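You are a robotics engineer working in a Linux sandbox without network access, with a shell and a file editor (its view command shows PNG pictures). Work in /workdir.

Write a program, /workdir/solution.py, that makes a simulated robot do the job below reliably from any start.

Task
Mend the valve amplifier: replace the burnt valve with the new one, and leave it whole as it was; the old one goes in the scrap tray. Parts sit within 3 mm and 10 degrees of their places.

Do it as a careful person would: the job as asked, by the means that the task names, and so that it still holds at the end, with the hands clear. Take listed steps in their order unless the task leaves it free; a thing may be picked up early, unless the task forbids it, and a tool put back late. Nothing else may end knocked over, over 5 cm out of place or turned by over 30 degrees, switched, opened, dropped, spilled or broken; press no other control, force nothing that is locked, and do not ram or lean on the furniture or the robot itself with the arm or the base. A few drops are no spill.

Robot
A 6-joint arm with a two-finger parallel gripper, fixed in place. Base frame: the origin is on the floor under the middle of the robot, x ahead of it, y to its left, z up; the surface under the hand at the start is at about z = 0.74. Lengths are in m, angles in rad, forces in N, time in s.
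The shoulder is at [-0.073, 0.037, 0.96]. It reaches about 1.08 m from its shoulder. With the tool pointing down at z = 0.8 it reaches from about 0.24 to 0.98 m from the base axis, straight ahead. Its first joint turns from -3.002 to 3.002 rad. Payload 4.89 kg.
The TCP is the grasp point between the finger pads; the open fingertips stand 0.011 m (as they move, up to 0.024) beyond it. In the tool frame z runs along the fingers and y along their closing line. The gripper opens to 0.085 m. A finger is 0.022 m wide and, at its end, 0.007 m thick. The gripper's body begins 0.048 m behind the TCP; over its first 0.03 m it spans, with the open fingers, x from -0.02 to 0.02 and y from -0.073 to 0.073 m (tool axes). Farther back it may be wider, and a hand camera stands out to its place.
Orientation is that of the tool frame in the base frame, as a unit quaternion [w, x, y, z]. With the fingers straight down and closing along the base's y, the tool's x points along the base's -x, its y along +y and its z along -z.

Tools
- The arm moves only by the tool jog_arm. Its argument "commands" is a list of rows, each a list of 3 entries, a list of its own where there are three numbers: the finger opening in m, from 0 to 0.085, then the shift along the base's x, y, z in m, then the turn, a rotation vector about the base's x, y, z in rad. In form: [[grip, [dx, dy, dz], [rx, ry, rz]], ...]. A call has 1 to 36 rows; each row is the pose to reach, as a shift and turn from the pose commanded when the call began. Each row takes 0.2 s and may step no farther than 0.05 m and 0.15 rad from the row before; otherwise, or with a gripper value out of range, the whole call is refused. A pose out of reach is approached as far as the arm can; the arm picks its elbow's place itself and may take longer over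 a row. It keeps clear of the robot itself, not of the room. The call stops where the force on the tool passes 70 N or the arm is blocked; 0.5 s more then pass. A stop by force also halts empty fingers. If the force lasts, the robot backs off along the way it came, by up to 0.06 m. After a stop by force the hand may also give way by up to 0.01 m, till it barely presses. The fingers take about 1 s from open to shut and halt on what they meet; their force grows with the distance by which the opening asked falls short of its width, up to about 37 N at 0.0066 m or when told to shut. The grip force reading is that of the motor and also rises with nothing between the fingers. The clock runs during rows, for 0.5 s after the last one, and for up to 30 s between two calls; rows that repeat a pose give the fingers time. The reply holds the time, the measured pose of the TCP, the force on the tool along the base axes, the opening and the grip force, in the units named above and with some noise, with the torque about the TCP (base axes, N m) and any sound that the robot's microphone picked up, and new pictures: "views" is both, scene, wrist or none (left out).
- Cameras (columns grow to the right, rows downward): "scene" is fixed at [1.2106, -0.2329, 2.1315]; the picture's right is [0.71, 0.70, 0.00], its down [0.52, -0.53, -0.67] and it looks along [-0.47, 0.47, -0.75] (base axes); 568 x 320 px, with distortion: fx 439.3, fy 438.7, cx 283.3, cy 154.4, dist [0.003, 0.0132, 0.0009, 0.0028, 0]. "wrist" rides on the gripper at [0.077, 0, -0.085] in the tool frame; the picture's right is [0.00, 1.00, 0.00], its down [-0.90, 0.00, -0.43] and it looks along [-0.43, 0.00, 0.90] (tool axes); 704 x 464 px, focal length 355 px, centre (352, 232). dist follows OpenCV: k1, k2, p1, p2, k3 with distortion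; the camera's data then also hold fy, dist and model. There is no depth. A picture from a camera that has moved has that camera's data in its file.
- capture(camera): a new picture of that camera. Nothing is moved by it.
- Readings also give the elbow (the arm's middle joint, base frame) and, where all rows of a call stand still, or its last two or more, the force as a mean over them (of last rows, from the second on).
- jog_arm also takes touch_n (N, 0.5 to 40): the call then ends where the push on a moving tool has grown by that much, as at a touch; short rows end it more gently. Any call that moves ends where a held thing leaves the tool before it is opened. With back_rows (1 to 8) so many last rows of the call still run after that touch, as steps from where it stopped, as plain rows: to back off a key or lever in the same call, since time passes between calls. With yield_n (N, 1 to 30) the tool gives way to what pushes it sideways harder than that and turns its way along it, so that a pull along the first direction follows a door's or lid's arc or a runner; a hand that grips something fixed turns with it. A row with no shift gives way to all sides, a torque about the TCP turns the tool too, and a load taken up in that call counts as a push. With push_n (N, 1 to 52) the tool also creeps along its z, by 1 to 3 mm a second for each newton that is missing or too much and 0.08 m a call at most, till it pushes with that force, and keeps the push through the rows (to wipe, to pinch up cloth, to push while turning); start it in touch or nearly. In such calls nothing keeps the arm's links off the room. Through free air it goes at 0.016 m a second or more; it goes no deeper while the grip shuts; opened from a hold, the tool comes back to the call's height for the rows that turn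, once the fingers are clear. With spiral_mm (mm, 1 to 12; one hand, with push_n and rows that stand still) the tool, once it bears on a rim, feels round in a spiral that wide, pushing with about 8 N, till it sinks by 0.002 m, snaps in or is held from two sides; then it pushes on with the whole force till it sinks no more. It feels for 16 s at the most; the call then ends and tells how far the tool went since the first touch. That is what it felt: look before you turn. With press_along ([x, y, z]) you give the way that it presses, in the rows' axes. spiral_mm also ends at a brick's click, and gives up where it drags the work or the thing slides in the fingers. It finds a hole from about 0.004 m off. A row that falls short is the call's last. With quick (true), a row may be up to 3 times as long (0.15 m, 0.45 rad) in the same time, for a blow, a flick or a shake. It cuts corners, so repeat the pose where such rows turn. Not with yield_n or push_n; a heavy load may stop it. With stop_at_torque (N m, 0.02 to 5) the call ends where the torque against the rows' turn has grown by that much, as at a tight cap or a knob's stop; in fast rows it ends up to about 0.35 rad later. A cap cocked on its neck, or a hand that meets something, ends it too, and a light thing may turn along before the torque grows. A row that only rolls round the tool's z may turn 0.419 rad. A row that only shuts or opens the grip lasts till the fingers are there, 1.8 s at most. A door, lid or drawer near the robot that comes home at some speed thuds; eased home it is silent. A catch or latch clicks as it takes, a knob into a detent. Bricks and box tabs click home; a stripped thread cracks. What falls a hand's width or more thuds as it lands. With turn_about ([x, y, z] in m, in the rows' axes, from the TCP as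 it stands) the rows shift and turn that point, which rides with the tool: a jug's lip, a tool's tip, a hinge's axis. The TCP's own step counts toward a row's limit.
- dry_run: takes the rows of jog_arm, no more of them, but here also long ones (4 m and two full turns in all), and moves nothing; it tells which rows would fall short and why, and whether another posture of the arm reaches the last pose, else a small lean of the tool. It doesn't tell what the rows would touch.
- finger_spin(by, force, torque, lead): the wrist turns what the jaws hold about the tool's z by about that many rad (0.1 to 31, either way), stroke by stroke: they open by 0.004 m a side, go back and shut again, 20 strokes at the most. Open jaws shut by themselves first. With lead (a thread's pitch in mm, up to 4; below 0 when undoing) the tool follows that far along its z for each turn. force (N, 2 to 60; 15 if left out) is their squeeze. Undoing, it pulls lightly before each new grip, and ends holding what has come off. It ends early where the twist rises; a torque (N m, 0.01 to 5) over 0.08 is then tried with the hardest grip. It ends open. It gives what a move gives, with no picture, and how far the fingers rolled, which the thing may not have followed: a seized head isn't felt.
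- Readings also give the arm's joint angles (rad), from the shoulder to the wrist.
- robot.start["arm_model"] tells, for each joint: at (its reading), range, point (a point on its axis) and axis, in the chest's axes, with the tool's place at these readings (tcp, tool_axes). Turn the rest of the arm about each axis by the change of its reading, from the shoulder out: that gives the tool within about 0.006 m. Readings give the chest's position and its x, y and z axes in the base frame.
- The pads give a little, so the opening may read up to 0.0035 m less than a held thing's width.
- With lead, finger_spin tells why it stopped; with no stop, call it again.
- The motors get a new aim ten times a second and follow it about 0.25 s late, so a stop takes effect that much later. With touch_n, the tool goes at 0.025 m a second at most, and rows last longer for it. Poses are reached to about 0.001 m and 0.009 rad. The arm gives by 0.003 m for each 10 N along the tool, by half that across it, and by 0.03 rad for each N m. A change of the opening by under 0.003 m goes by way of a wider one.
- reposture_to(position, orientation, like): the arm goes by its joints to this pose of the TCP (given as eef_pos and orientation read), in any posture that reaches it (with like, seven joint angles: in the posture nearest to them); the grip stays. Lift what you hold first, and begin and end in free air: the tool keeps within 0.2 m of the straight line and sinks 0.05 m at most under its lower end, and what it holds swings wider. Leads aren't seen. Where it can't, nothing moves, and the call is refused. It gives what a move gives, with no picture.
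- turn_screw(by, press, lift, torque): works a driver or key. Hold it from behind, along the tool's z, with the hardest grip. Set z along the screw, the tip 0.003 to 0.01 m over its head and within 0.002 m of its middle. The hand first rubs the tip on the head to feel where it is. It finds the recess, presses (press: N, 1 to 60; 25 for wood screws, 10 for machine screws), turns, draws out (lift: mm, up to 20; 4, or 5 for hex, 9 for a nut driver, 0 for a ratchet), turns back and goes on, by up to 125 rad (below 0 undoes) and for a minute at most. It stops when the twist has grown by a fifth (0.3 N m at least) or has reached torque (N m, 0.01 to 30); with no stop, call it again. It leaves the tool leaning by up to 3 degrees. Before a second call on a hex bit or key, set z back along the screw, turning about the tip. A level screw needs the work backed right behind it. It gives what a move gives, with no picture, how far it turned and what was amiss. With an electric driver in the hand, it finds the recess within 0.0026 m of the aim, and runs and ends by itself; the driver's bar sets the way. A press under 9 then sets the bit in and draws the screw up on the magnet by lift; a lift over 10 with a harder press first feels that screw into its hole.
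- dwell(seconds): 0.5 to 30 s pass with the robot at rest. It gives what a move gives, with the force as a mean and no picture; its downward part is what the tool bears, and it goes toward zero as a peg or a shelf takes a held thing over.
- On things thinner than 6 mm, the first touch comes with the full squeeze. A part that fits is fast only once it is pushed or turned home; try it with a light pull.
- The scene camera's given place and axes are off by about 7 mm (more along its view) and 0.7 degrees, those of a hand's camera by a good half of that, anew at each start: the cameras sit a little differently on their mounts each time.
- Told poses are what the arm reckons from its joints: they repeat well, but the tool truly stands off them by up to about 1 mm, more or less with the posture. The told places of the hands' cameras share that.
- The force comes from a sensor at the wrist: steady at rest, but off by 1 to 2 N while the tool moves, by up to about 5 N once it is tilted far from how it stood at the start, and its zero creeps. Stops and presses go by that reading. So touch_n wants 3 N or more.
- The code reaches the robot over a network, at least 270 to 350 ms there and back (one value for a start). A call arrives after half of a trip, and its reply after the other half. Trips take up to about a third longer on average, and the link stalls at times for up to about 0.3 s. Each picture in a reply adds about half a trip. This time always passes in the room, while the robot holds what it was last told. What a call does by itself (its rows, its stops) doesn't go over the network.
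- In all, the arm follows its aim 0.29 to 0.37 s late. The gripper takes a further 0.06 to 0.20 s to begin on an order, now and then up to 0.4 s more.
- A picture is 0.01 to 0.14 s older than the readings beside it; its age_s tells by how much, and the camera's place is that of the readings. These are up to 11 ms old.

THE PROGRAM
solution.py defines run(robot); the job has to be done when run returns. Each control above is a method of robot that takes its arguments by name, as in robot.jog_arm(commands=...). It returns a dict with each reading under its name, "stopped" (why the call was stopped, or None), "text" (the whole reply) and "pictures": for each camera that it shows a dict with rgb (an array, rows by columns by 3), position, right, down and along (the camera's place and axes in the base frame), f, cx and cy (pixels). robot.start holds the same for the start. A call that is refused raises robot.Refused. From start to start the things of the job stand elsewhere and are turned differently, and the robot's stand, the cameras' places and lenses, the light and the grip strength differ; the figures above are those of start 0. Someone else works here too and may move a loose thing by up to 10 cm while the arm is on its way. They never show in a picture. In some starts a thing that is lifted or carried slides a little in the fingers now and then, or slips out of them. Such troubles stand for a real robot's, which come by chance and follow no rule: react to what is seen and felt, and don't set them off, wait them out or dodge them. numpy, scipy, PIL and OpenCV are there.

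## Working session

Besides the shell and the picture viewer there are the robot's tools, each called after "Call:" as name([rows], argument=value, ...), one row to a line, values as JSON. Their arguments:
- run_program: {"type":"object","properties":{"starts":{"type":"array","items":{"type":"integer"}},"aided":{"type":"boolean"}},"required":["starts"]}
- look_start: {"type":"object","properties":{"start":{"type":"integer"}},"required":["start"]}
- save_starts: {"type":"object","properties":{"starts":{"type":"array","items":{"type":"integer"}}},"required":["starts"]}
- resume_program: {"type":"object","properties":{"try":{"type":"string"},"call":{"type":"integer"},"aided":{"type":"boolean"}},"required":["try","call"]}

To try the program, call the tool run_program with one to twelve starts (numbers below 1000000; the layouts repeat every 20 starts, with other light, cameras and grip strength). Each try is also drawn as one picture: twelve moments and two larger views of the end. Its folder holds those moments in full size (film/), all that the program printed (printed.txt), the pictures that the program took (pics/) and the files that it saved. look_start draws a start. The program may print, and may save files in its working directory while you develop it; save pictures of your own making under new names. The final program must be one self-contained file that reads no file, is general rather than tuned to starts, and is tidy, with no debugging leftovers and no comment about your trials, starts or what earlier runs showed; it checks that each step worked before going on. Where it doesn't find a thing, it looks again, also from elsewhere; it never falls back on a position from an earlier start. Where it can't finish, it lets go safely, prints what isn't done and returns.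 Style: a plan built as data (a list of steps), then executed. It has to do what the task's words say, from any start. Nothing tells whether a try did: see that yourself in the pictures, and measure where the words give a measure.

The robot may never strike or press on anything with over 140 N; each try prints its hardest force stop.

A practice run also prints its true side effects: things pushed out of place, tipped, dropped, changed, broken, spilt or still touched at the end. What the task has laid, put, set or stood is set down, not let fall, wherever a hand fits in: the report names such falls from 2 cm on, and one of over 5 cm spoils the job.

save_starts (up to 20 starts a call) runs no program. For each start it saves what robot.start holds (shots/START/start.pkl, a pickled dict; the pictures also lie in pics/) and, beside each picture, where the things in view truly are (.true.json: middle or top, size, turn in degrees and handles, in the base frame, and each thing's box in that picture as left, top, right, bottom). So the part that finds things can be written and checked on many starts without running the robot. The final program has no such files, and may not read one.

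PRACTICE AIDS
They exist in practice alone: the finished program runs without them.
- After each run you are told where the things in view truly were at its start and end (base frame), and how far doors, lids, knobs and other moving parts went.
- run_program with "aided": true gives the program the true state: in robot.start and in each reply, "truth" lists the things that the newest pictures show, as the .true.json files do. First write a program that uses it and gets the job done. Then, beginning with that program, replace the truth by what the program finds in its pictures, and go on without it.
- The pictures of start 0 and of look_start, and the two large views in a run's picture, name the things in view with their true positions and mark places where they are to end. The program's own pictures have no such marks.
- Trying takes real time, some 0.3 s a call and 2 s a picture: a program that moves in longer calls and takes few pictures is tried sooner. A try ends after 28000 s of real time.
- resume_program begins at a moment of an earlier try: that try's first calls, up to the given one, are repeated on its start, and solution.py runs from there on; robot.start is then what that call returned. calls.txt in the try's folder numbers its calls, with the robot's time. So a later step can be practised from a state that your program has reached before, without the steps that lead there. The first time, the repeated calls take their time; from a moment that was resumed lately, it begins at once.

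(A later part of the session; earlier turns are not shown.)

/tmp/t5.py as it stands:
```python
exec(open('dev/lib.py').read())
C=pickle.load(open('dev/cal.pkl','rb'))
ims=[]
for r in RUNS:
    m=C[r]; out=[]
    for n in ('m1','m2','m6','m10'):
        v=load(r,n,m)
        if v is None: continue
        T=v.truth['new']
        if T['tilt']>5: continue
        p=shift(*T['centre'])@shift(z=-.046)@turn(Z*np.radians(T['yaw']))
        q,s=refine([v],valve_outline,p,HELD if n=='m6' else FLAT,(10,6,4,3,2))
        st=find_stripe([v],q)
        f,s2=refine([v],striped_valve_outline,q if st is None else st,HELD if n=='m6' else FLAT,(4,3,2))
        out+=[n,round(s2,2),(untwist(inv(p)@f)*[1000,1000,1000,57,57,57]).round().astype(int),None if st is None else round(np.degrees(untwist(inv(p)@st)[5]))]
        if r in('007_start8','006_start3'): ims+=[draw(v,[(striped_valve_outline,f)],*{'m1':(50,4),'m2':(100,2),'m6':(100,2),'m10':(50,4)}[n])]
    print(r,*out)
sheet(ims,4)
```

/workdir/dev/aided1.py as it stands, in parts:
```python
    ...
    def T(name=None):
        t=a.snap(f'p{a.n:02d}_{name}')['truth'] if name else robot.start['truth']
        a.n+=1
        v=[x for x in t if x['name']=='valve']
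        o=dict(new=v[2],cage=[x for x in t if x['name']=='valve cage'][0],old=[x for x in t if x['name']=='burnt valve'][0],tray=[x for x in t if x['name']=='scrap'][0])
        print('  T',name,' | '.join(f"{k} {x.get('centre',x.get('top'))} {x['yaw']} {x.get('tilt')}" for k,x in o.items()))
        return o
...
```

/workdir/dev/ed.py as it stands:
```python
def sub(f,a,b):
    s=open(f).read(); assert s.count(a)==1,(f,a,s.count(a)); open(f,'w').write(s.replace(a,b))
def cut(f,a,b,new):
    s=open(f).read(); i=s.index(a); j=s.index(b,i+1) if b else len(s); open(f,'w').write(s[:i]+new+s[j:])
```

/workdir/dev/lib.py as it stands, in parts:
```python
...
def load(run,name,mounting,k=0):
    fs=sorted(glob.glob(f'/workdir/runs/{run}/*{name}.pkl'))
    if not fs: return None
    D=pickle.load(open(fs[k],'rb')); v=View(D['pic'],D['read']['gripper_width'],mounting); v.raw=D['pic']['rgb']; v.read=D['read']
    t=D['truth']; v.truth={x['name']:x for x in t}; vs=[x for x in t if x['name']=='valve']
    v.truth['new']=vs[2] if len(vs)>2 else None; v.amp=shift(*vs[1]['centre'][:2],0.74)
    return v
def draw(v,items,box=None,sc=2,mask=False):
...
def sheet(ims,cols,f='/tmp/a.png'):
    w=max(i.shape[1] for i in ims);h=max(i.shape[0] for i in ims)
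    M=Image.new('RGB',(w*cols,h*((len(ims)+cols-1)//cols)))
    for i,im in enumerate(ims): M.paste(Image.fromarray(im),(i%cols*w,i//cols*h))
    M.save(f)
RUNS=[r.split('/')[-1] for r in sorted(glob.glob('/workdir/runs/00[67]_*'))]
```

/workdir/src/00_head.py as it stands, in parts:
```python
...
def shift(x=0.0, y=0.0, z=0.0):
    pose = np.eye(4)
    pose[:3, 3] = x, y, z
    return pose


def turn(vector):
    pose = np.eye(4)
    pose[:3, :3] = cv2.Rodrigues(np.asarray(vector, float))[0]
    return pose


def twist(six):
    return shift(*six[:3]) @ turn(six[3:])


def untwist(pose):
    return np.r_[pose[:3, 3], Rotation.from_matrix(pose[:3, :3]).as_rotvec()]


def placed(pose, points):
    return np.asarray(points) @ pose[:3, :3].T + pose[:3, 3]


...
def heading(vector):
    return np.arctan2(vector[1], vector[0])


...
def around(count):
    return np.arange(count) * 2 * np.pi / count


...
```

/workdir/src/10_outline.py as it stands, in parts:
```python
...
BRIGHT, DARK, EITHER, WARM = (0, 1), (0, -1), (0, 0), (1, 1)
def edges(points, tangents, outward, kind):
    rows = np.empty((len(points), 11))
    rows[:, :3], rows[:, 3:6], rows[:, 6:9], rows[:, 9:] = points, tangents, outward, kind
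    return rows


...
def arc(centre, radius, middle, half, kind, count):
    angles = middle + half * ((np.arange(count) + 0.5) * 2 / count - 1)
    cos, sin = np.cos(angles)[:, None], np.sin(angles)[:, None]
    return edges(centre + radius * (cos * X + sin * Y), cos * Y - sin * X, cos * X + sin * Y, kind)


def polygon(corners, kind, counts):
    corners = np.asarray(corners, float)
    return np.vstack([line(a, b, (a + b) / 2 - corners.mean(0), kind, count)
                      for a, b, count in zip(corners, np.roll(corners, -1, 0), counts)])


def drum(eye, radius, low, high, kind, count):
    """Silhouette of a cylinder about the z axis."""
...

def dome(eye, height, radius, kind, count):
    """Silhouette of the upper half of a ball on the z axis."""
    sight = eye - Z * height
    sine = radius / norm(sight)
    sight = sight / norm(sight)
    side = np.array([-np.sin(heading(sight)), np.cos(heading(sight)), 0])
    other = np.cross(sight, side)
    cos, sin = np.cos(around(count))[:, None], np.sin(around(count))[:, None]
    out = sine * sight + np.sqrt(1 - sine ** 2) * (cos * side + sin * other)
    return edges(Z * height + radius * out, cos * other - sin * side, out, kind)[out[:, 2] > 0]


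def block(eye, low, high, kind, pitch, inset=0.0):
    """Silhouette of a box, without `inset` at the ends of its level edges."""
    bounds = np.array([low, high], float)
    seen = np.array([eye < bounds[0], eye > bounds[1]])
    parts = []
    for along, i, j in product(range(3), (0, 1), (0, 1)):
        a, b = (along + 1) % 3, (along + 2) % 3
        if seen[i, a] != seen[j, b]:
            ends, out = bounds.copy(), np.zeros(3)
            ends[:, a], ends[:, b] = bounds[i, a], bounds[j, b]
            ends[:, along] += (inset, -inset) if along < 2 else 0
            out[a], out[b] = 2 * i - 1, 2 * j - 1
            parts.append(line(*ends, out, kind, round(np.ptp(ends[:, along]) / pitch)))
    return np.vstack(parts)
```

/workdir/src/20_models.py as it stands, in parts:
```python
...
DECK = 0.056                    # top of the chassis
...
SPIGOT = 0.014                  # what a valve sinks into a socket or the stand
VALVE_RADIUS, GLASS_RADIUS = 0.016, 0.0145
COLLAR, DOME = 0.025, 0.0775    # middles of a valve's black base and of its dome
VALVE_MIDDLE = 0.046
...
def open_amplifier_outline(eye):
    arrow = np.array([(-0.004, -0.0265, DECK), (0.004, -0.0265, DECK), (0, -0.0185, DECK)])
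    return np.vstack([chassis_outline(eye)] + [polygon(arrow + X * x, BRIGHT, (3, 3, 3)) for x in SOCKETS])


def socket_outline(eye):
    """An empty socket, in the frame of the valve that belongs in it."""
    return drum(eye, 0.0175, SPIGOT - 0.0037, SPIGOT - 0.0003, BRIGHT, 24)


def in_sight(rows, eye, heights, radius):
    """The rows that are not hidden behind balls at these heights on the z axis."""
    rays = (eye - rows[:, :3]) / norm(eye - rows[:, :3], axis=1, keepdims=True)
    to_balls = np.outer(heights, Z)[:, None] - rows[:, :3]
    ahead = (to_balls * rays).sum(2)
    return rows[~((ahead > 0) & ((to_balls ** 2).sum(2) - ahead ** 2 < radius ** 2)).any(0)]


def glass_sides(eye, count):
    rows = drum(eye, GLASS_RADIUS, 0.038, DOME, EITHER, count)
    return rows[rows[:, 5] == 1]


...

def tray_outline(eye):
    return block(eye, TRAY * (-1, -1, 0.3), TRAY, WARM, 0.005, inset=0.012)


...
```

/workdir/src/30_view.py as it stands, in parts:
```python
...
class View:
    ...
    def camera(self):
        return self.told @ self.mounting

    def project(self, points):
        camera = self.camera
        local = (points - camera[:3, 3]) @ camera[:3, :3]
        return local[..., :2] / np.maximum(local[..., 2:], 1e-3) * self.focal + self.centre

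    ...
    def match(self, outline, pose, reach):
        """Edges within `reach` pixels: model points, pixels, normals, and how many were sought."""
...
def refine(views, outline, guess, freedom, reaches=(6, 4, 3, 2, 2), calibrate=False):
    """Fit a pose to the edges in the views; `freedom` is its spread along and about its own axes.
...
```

View /tmp/a.png

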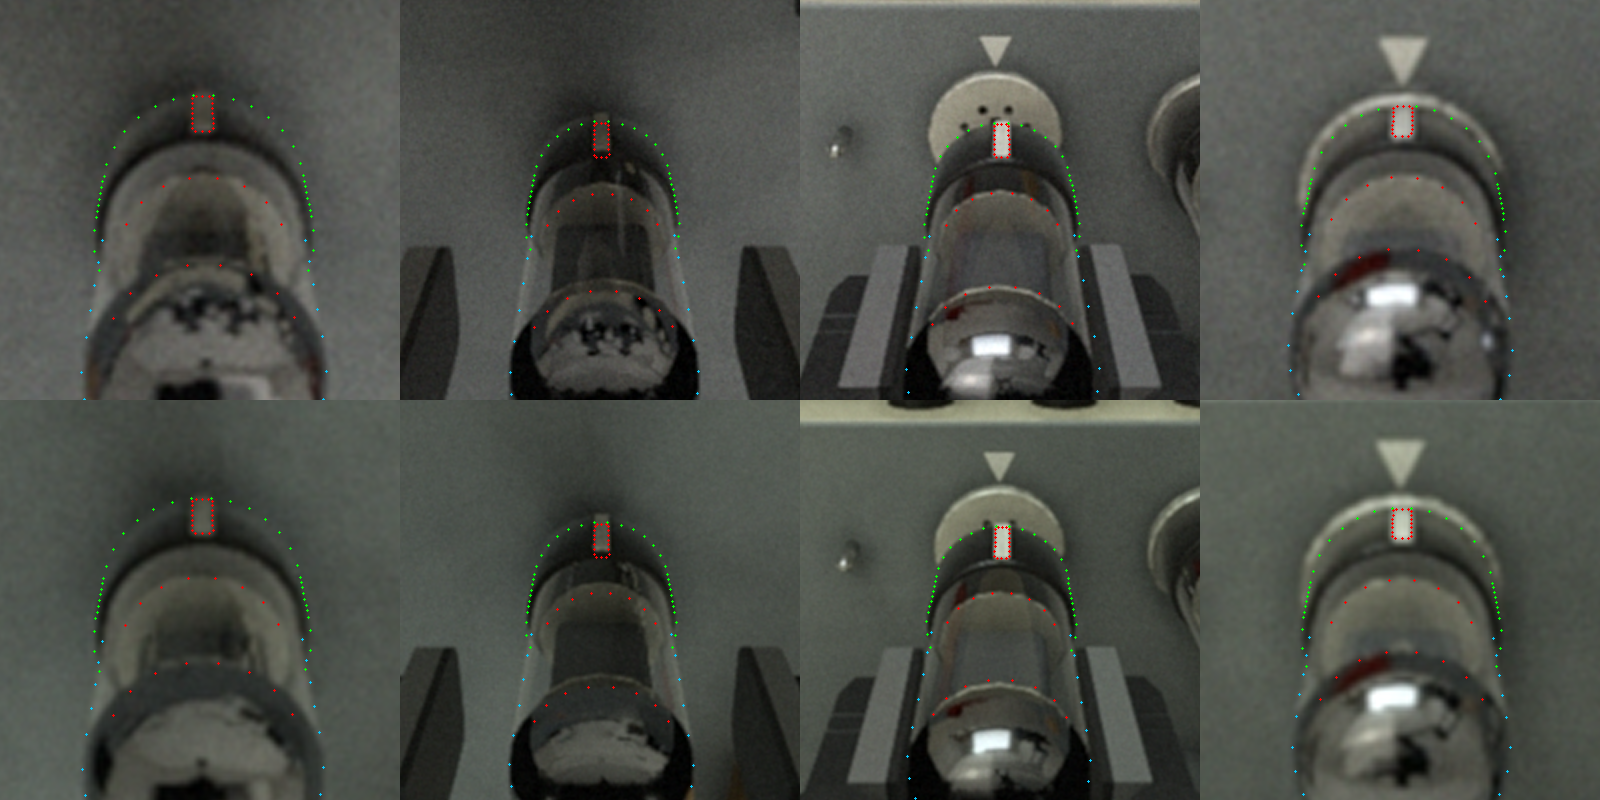

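```bash
cd /workdir && cat > /tmp/t6.py <<'E'
exec(open('dev/lib.py').read())
C=pickle.load(open('dev/cal.pkl','rb'))
ims=[]
r='006_start3'
v=load(r,'b1',C[r]); amp,s=refine([v],open_amplifier_outline,v.amp,FLAT); print(untwist(inv(v.amp)@amp),s)
p=amp@shift(0,0,.046)
ims+=[draw(v,[(open_amplifier_outline,amp),(burnt_valve_outline,amp@shift(.058,0,.046)),(striped_valve_outline,p)],(290,110,620,430),2.6)]
v=load(r,'m2',C[r]); T=v.truth['new']; p=shift(*T['centre'])@shift(z=-.046)@turn(Z*np.radians(T['yaw']))
ims+=[draw(v,[(striped_valve_outline,p)],(260,190,450,410),3.8)]
sheet(ims,2)
E
python3 /tmp/t6.py
```

```text
[-0.     -0.0008  0.0001  0.0003  0.0023 -0.013 ] 0.5679012345679012
```

View /tmp/a.png

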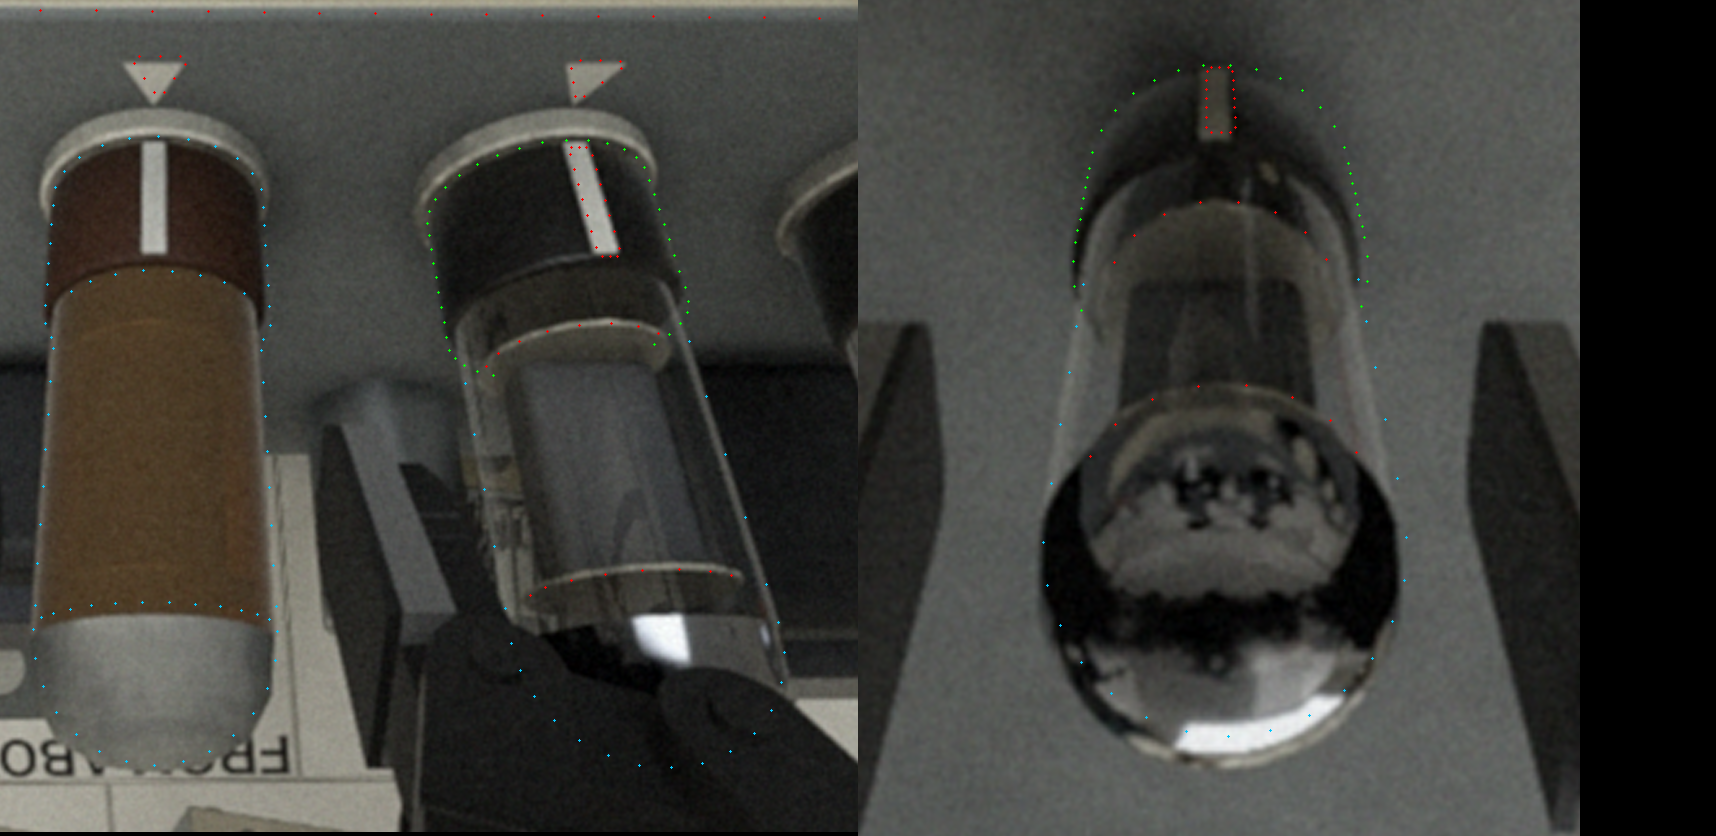

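```bash
cd /workdir && cat > dev/ba3.py <<'E'
exec(open('dev/lib.py').read())
C=pickle.load(open('dev/cal.pkl','rb'))
def fitdims(D,model,groups,fixed=(),reaches=(7,5,4,3,2,2,2)):
    """groups: list of ([(view,pose,tag)], sigma6) sharing one pose offset"""
    names=list(D); d=np.array(list(D.values()),float); d0=d.copy(); nd=len(d); S=np.zeros((len(groups),6))
    Wd=np.array([1e12 if n in fixed else 1e5 for n in names])
    for L in reaches:
        R=[];Js=[]
        for g,(items,sig) in enumerate(groups):
            for v,p0,tag in items:
                p=p0@twist(S[g]); eye=placed(inv(p),v.camera[:3,3]); o=model(d,tag); P,tg,n,_=v.match(o,p,L); A=o(eye)[:,:3]
                if not len(P): continue
                i=np.array([np.argmin(norm(A-q,axis=1)) for q in P],int)
                f=lambda P,p:((v.project(placed(p,P))-tg)*n).sum(1)
                r=f(P,p); J=np.zeros((len(r),nd+S.size),np.float32)
                for k in range(nd):
                    B=model(d+1e-7*np.eye(nd)[k],tag)(eye)[:,:3]
                    if len(B)==len(A): J[:,k]=(f(B[i],p)-r)/1e-7
                for k in range(6): J[:,nd+6*g+k]=(f(P,p0@twist(S[g]+1e-6*np.eye(6)[k]))-r)/1e-6
                R.append(r);Js.append(J)
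        r=np.concatenate(R);J=np.vstack(Js).astype(float); W=np.r_[Wd,np.concatenate([1/np.square(s) for _,s in groups])*10]; x=np.r_[d-d0,S.ravel()]; dx=0*x
        for it in range(6):
            w=1/(1+((r+J@dx)/(L/3))**2); dx=-np.linalg.solve(J.T@(J*w[:,None])+np.diag(W),J.T@(w*r)+W*x)
        d+=dx[:nd]; S+=dx[nd:].reshape(-1,6)
    print(len(r),np.median(abs(r)).round(2),{n:round(float(v),4) for n,v in zip(names,d)}); print('mean',S.mean(0)*1000,'std',S.std(0)*1000)
def dome2(eye,h,a,b,kind,count):
    rows=dome(eye,h,b,kind,count); 
    rows=dome(eye,h,a+b,kind,count); out=rows[:,6:9]; flat=out*(1,1,0)
    rows[:,:3]=Z*h+b*out+a*flat/norm(flat,axis=1,keepdims=True); return rows
def lv(r,n):
    v=load(r,n,C[r])
    if v is not None: del v.rgb,v.raw
    return v
def tp(T): return shift(*T['centre'])@shift(z=-.046)@turn(Z*np.radians(T['yaw']))
if __name__=='__main__':
    D=dict(br=.016,b0=.0145,b1=.0355,d1=.0415,r1=.012,d2=.073,r2=.012,gr=.0145,h=.082,a=.004,b=.010,sw=.0017,s0=.0155,s1=.034,aw=.004,a0=-.026,a1=-.019,pf=-.034,sr=.0175,cx=.006,cy=.085,k=.0785,k0=.036)
    def model(d,tag):
        br,b0,b1,d1,r1,d2,r2,gr,h,a,b,sw,s0,s1,aw,a0,a1,pf,sr,cx,cy,k,k0=d
        def valve(eye,burnt=False):
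            base=drum(eye,br,b0,b1,DARK,16); g=drum(eye,gr,.038,DOME,EITHER,12)
            discs=[arc(Z*z,r,heading(eye),1.3,BRIGHT,8) for z,r in((d1,r1),(d2,r2))]
            if burnt: discs=[arc(Z*k,gr,heading(eye),1.2,BRIGHT,12),arc(Z*k0,gr,heading(eye),1.,BRIGHT,8)]
            return np.vstack([in_sight(base,eye,(.052,.064,DOME),.0135),in_sight(np.vstack(discs),eye,(DOME+.007,),.01),g[g[:,5]==1],dome2(eye,h,a,b,EITHER,28),polygon([(-sw,-br-.0002,s0),(sw,-br-.0002,s0),(sw,-br-.0002,s1),(-sw,-br-.0002,s1)],BRIGHT,(3,7,3,7))])
        def amp(eye):
            E=[polygon(np.array([(-aw,a0,DECK),(aw,a0,DECK),(0,a1,DECK)])+X*x,BRIGHT,(3,3,3)) for x in SOCKETS]
            E+=[polygon([(x,pf,z) for x,z in((-0.125,.007),(.125,.007),(.125,DECK),(-.125,DECK))],BRIGHT,(24,8,36,8))]
            for x in SOCKETS:
                o=np.array([x,0,.046])
                R=drum(eye-o,sr,.0103,.0137,BRIGHT,24) if x>0 and tag=='empty' else valve(eye-o,x>0 and tag=='burnt')
                R[:,:3]+=o; E.append(R)
            return np.vstack(E)
        return valve if tag=='v' else amp
    G=[]
    for r in RUNS:
        if r[-2:] in('16','17','t9','t4','t1','15'): continue
        v=lv(r,'m2'); p=tp(v.truth['new'])
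        G.append(([(lv(r,n),p,'v') for n in('m0','m1','m2','n0','n1','n2')],[.001,.001,.001,.002,.002,.01]))
        G.append(([(lv(r,n),v.amp,t) for n,t in(('b0','burnt'),('b1','burnt'),('b3','empty'),('m5','empty'),('m9','new'),('m10','new'))],[.001,.001,.001,.002,.002,.004]))
    fitdims(D,model,G)
E
time python3 dev/ba3.py
```

```text
25091 0.41 {'br': 0.0158, 'b0': 0.0127, 'b1': 0.0331, 'd1': 0.0406, 'r1': 0.0124, 'd2': 0.0717, 'r2': 0.0126, 'gr': 0.0144, 'h': 0.0793, 'a': 0.0016, 'b': 0.0125, 'sw': 0.0017, 's0': 0.0146, 's1': 0.0331, 'aw': 0.0041, 'a0': -0.0264, 'a1': -0.018, 'pf': -0.0342, 'sr': 0.0173, 'cx': 0.006, 'cy': 0.085, 'k': 0.0778, 'k0': 0.0341}
mean [-0.124  -0.2883  0.4249 -0.3187  0.1848 -0.0716] std [0.6111 0.8496 0.3617 0.3368 0.3408 1.0514]
real	0m27.681s
user	0m28.260s
sys	0m0.663s
```

```bash
cd /workdir && python3 - <<'E'
exec(open('dev/ed.py').read())
cut('src/10_outline.py','def dome(','def block','''def dome(eye, height, radius, rise, kind, count):
    """Silhouette of a blunt dome on the z axis."""
    sight = eye - Z * height
    sine = radius / norm(sight)
    sight = sight / norm(sight)
    side = np.array([-np.sin(heading(sight)), np.cos(heading(sight)), 0])
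    other = np.cross(sight, side)
    cos, sin = np.cos(around(count))[:, None], np.sin(around(count))[:, None]
    out = sine * sight + np.sqrt(1 - sine ** 2) * (cos * side + sin * other)
    shoulder = (radius - rise) * out * (1, 1, 0) / norm(out[:, :2], axis=1, keepdims=True)
    return edges(Z * height + shoulder + rise * out, cos * other - sin * side, out, kind)[out[:, 2] > 0]


''')
f='src/20_models.py'
sub(f,'[(-0.004, -0.0265, DECK), (0.004, -0.0265, DECK), (0, -0.0185, DECK)]','[(-0.004, -0.0264, DECK), (0.004, -0.0264, DECK), (0, -0.018, DECK)]')
sub(f,'drum(eye, 0.0175, SPIGOT','drum(eye, 0.0173, SPIGOT')
sub(f,'VALVE_RADIUS, GLASS_RADIUS = 0.016, 0.0145','VALVE_RADIUS, GLASS_RADIUS = 0.0158, 0.0144')
sub(f,"COLLAR, DOME = 0.025, 0.0775    #","COLLAR, DOME = 0.023, 0.078     #")
cut(f,'def glass_sides','def tray_outline','''def glass_outline(eye):
    rows = drum(eye, GLASS_RADIUS, 0.036, DOME, EITHER, 12)
    return np.vstack([rows[rows[:, 5] == 1], dome(eye, 0.081, 0.0141, 0.011, EITHER, 28)])


def valve_outline(eye):
    base = drum(eye, VALVE_RADIUS, 0.013, 0.0333, DARK, 16)
    discs = [arc(Z * height, 0.0125, heading(eye), 1.3, BRIGHT, 10) for height in (0.0406, 0.0717)]
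    return np.vstack([in_sight(base, eye, (0.046, 0.062, DOME), 0.0135),
                      in_sight(np.vstack(discs), eye, (DOME + 0.007,), 0.010), glass_outline(eye)])


def striped_valve_outline(eye):
    stripe = [(0.0017 * side, -0.016, z) for side, z in ((-1, 0.0146), (1, 0.0146), (1, 0.033), (-1, 0.033))]
    return np.vstack([valve_outline(eye), in_sight(polygon(stripe, BRIGHT, (4, 7, 4, 7)), eye, (0.034, 0.05), 0.015)])


def burnt_valve_outline(eye):
    base = drum(eye, VALVE_RADIUS, 0.013, 0.0333, EITHER, 12)
    return np.vstack([in_sight(base, eye, (0.038, 0.05, 0.064, DOME), GLASS_RADIUS),
                      arc(Z * 0.034, GLASS_RADIUS, heading(eye), 1.0, EITHER, 8),
                      arc(Z * DOME, GLASS_RADIUS, heading(eye), 1.2, EITHER, 12), glass_outline(eye)])


''')
E
python3 /tmp/t5.py; python3 /tmp/t6.py
```

```text
006_start0 m1 0.7 [ 0  0 -1  0  0  0] 0 m2 0.69 [-1  1 -1  0  0  0] 0 m6 0.8 [ 0 -1  1  0  0  0] -2 m10 0.72 [ 0 -1 -1  0  0 -1] -2
006_start2 m1 0.69 [0 1 0 0 0 0] 0 m2 0.73 [0 1 0 0 0 0] 0 m6 0.84 [-1  1  0  0  0  0] 0 m10 0.8 [ 0  0 -1  0  0  0] 0
006_start3 m1 0.72 [ 0  1 -1  0  0  1] None m2 0.64 [ 0  2 -1  0  0  1] 2 m6 0.8 [-1 -1  1  1  1  0] 0 m10 0.72 [ 0 -1 -1  0  0  1] 0
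006_start4
007_start1
007_start10 m1 0.7 [ 1 -1  0  0  0  0] -2 m2 0.69 [ 1 -1  0  0  0  0] -2 m6 0.87 [-1  1  1  0  0  0] 0 m10 0.8 [-1  1 -1  0  0  1] 0
007_start11 m1 0.7 [-1  2 -1  0  0  0] -2 m2 0.7 [-1  2 -1  0  0  0] -2 m6 0.81 [ 1 -1  0  0  0  0] 0 m10 0.82 [ 1 -1 -2  0  0  0] 0
007_start13 m1 0.72 [-1  0  0  0  0 -1] -2 m2 0.66 [-1  0  0  0  0  0] 0 m6 0.82 [-1 -1  1  0  1  0] -2 m10 0.81 [ 0 -1 -1  0  0 -1] 0
007_start15
007_start16 m1 0.71 [ 0  0 -1  0  0  0] -2 m2 0.73 [ 0 -1  0  0  0 -1] -2
007_start17 m1 0.7 [0 2 0 0 0 0] 0 m2 0.66 [0 2 1 0 0 0] 0
007_start19 m1 0.69 [ 0  0 -1  0  0 -1] -2 m2 0.65 [ 0  0  0  0  0 -1] -2 m6 0.8 [ 0  1 -1  0  0  0] 2 m10 0.75 [ 0  1 -1  0  0  0] 0
007_start5 m1 0.72 [-1  0 -1  0  0  0] 0 m2 0.68 [-1 -1  0  0  0  0] 0 m6 0.69 [-1  0 -1  0  0  0] 0 m10 0.82 [-1 -1 -1  0  0  0] 0
007_start6 m1 0.63 [1 1 0 0 0 0] 0 m2 0.68 [ 1  1 -1  0  0  0] 0 m6 0.81 [ 0  0 -1  0  0 -1] -2 m10 0.75 [ 0  0 -1  0  0  0] 0
007_start8 m1 0.68 [-1 -1 -1  0  0  0] 0 m2 0.63 [-1 -1  0  0  0  0] 0 m6 0.82 [-1  3 -1  0  1  0] -2 m10 0.74 [ 0  2 -1  0  0 -1] 0
007_start9
[-0.     -0.0009  0.0001 -0.0005  0.0035 -0.0108] 0.5802469135802469
```

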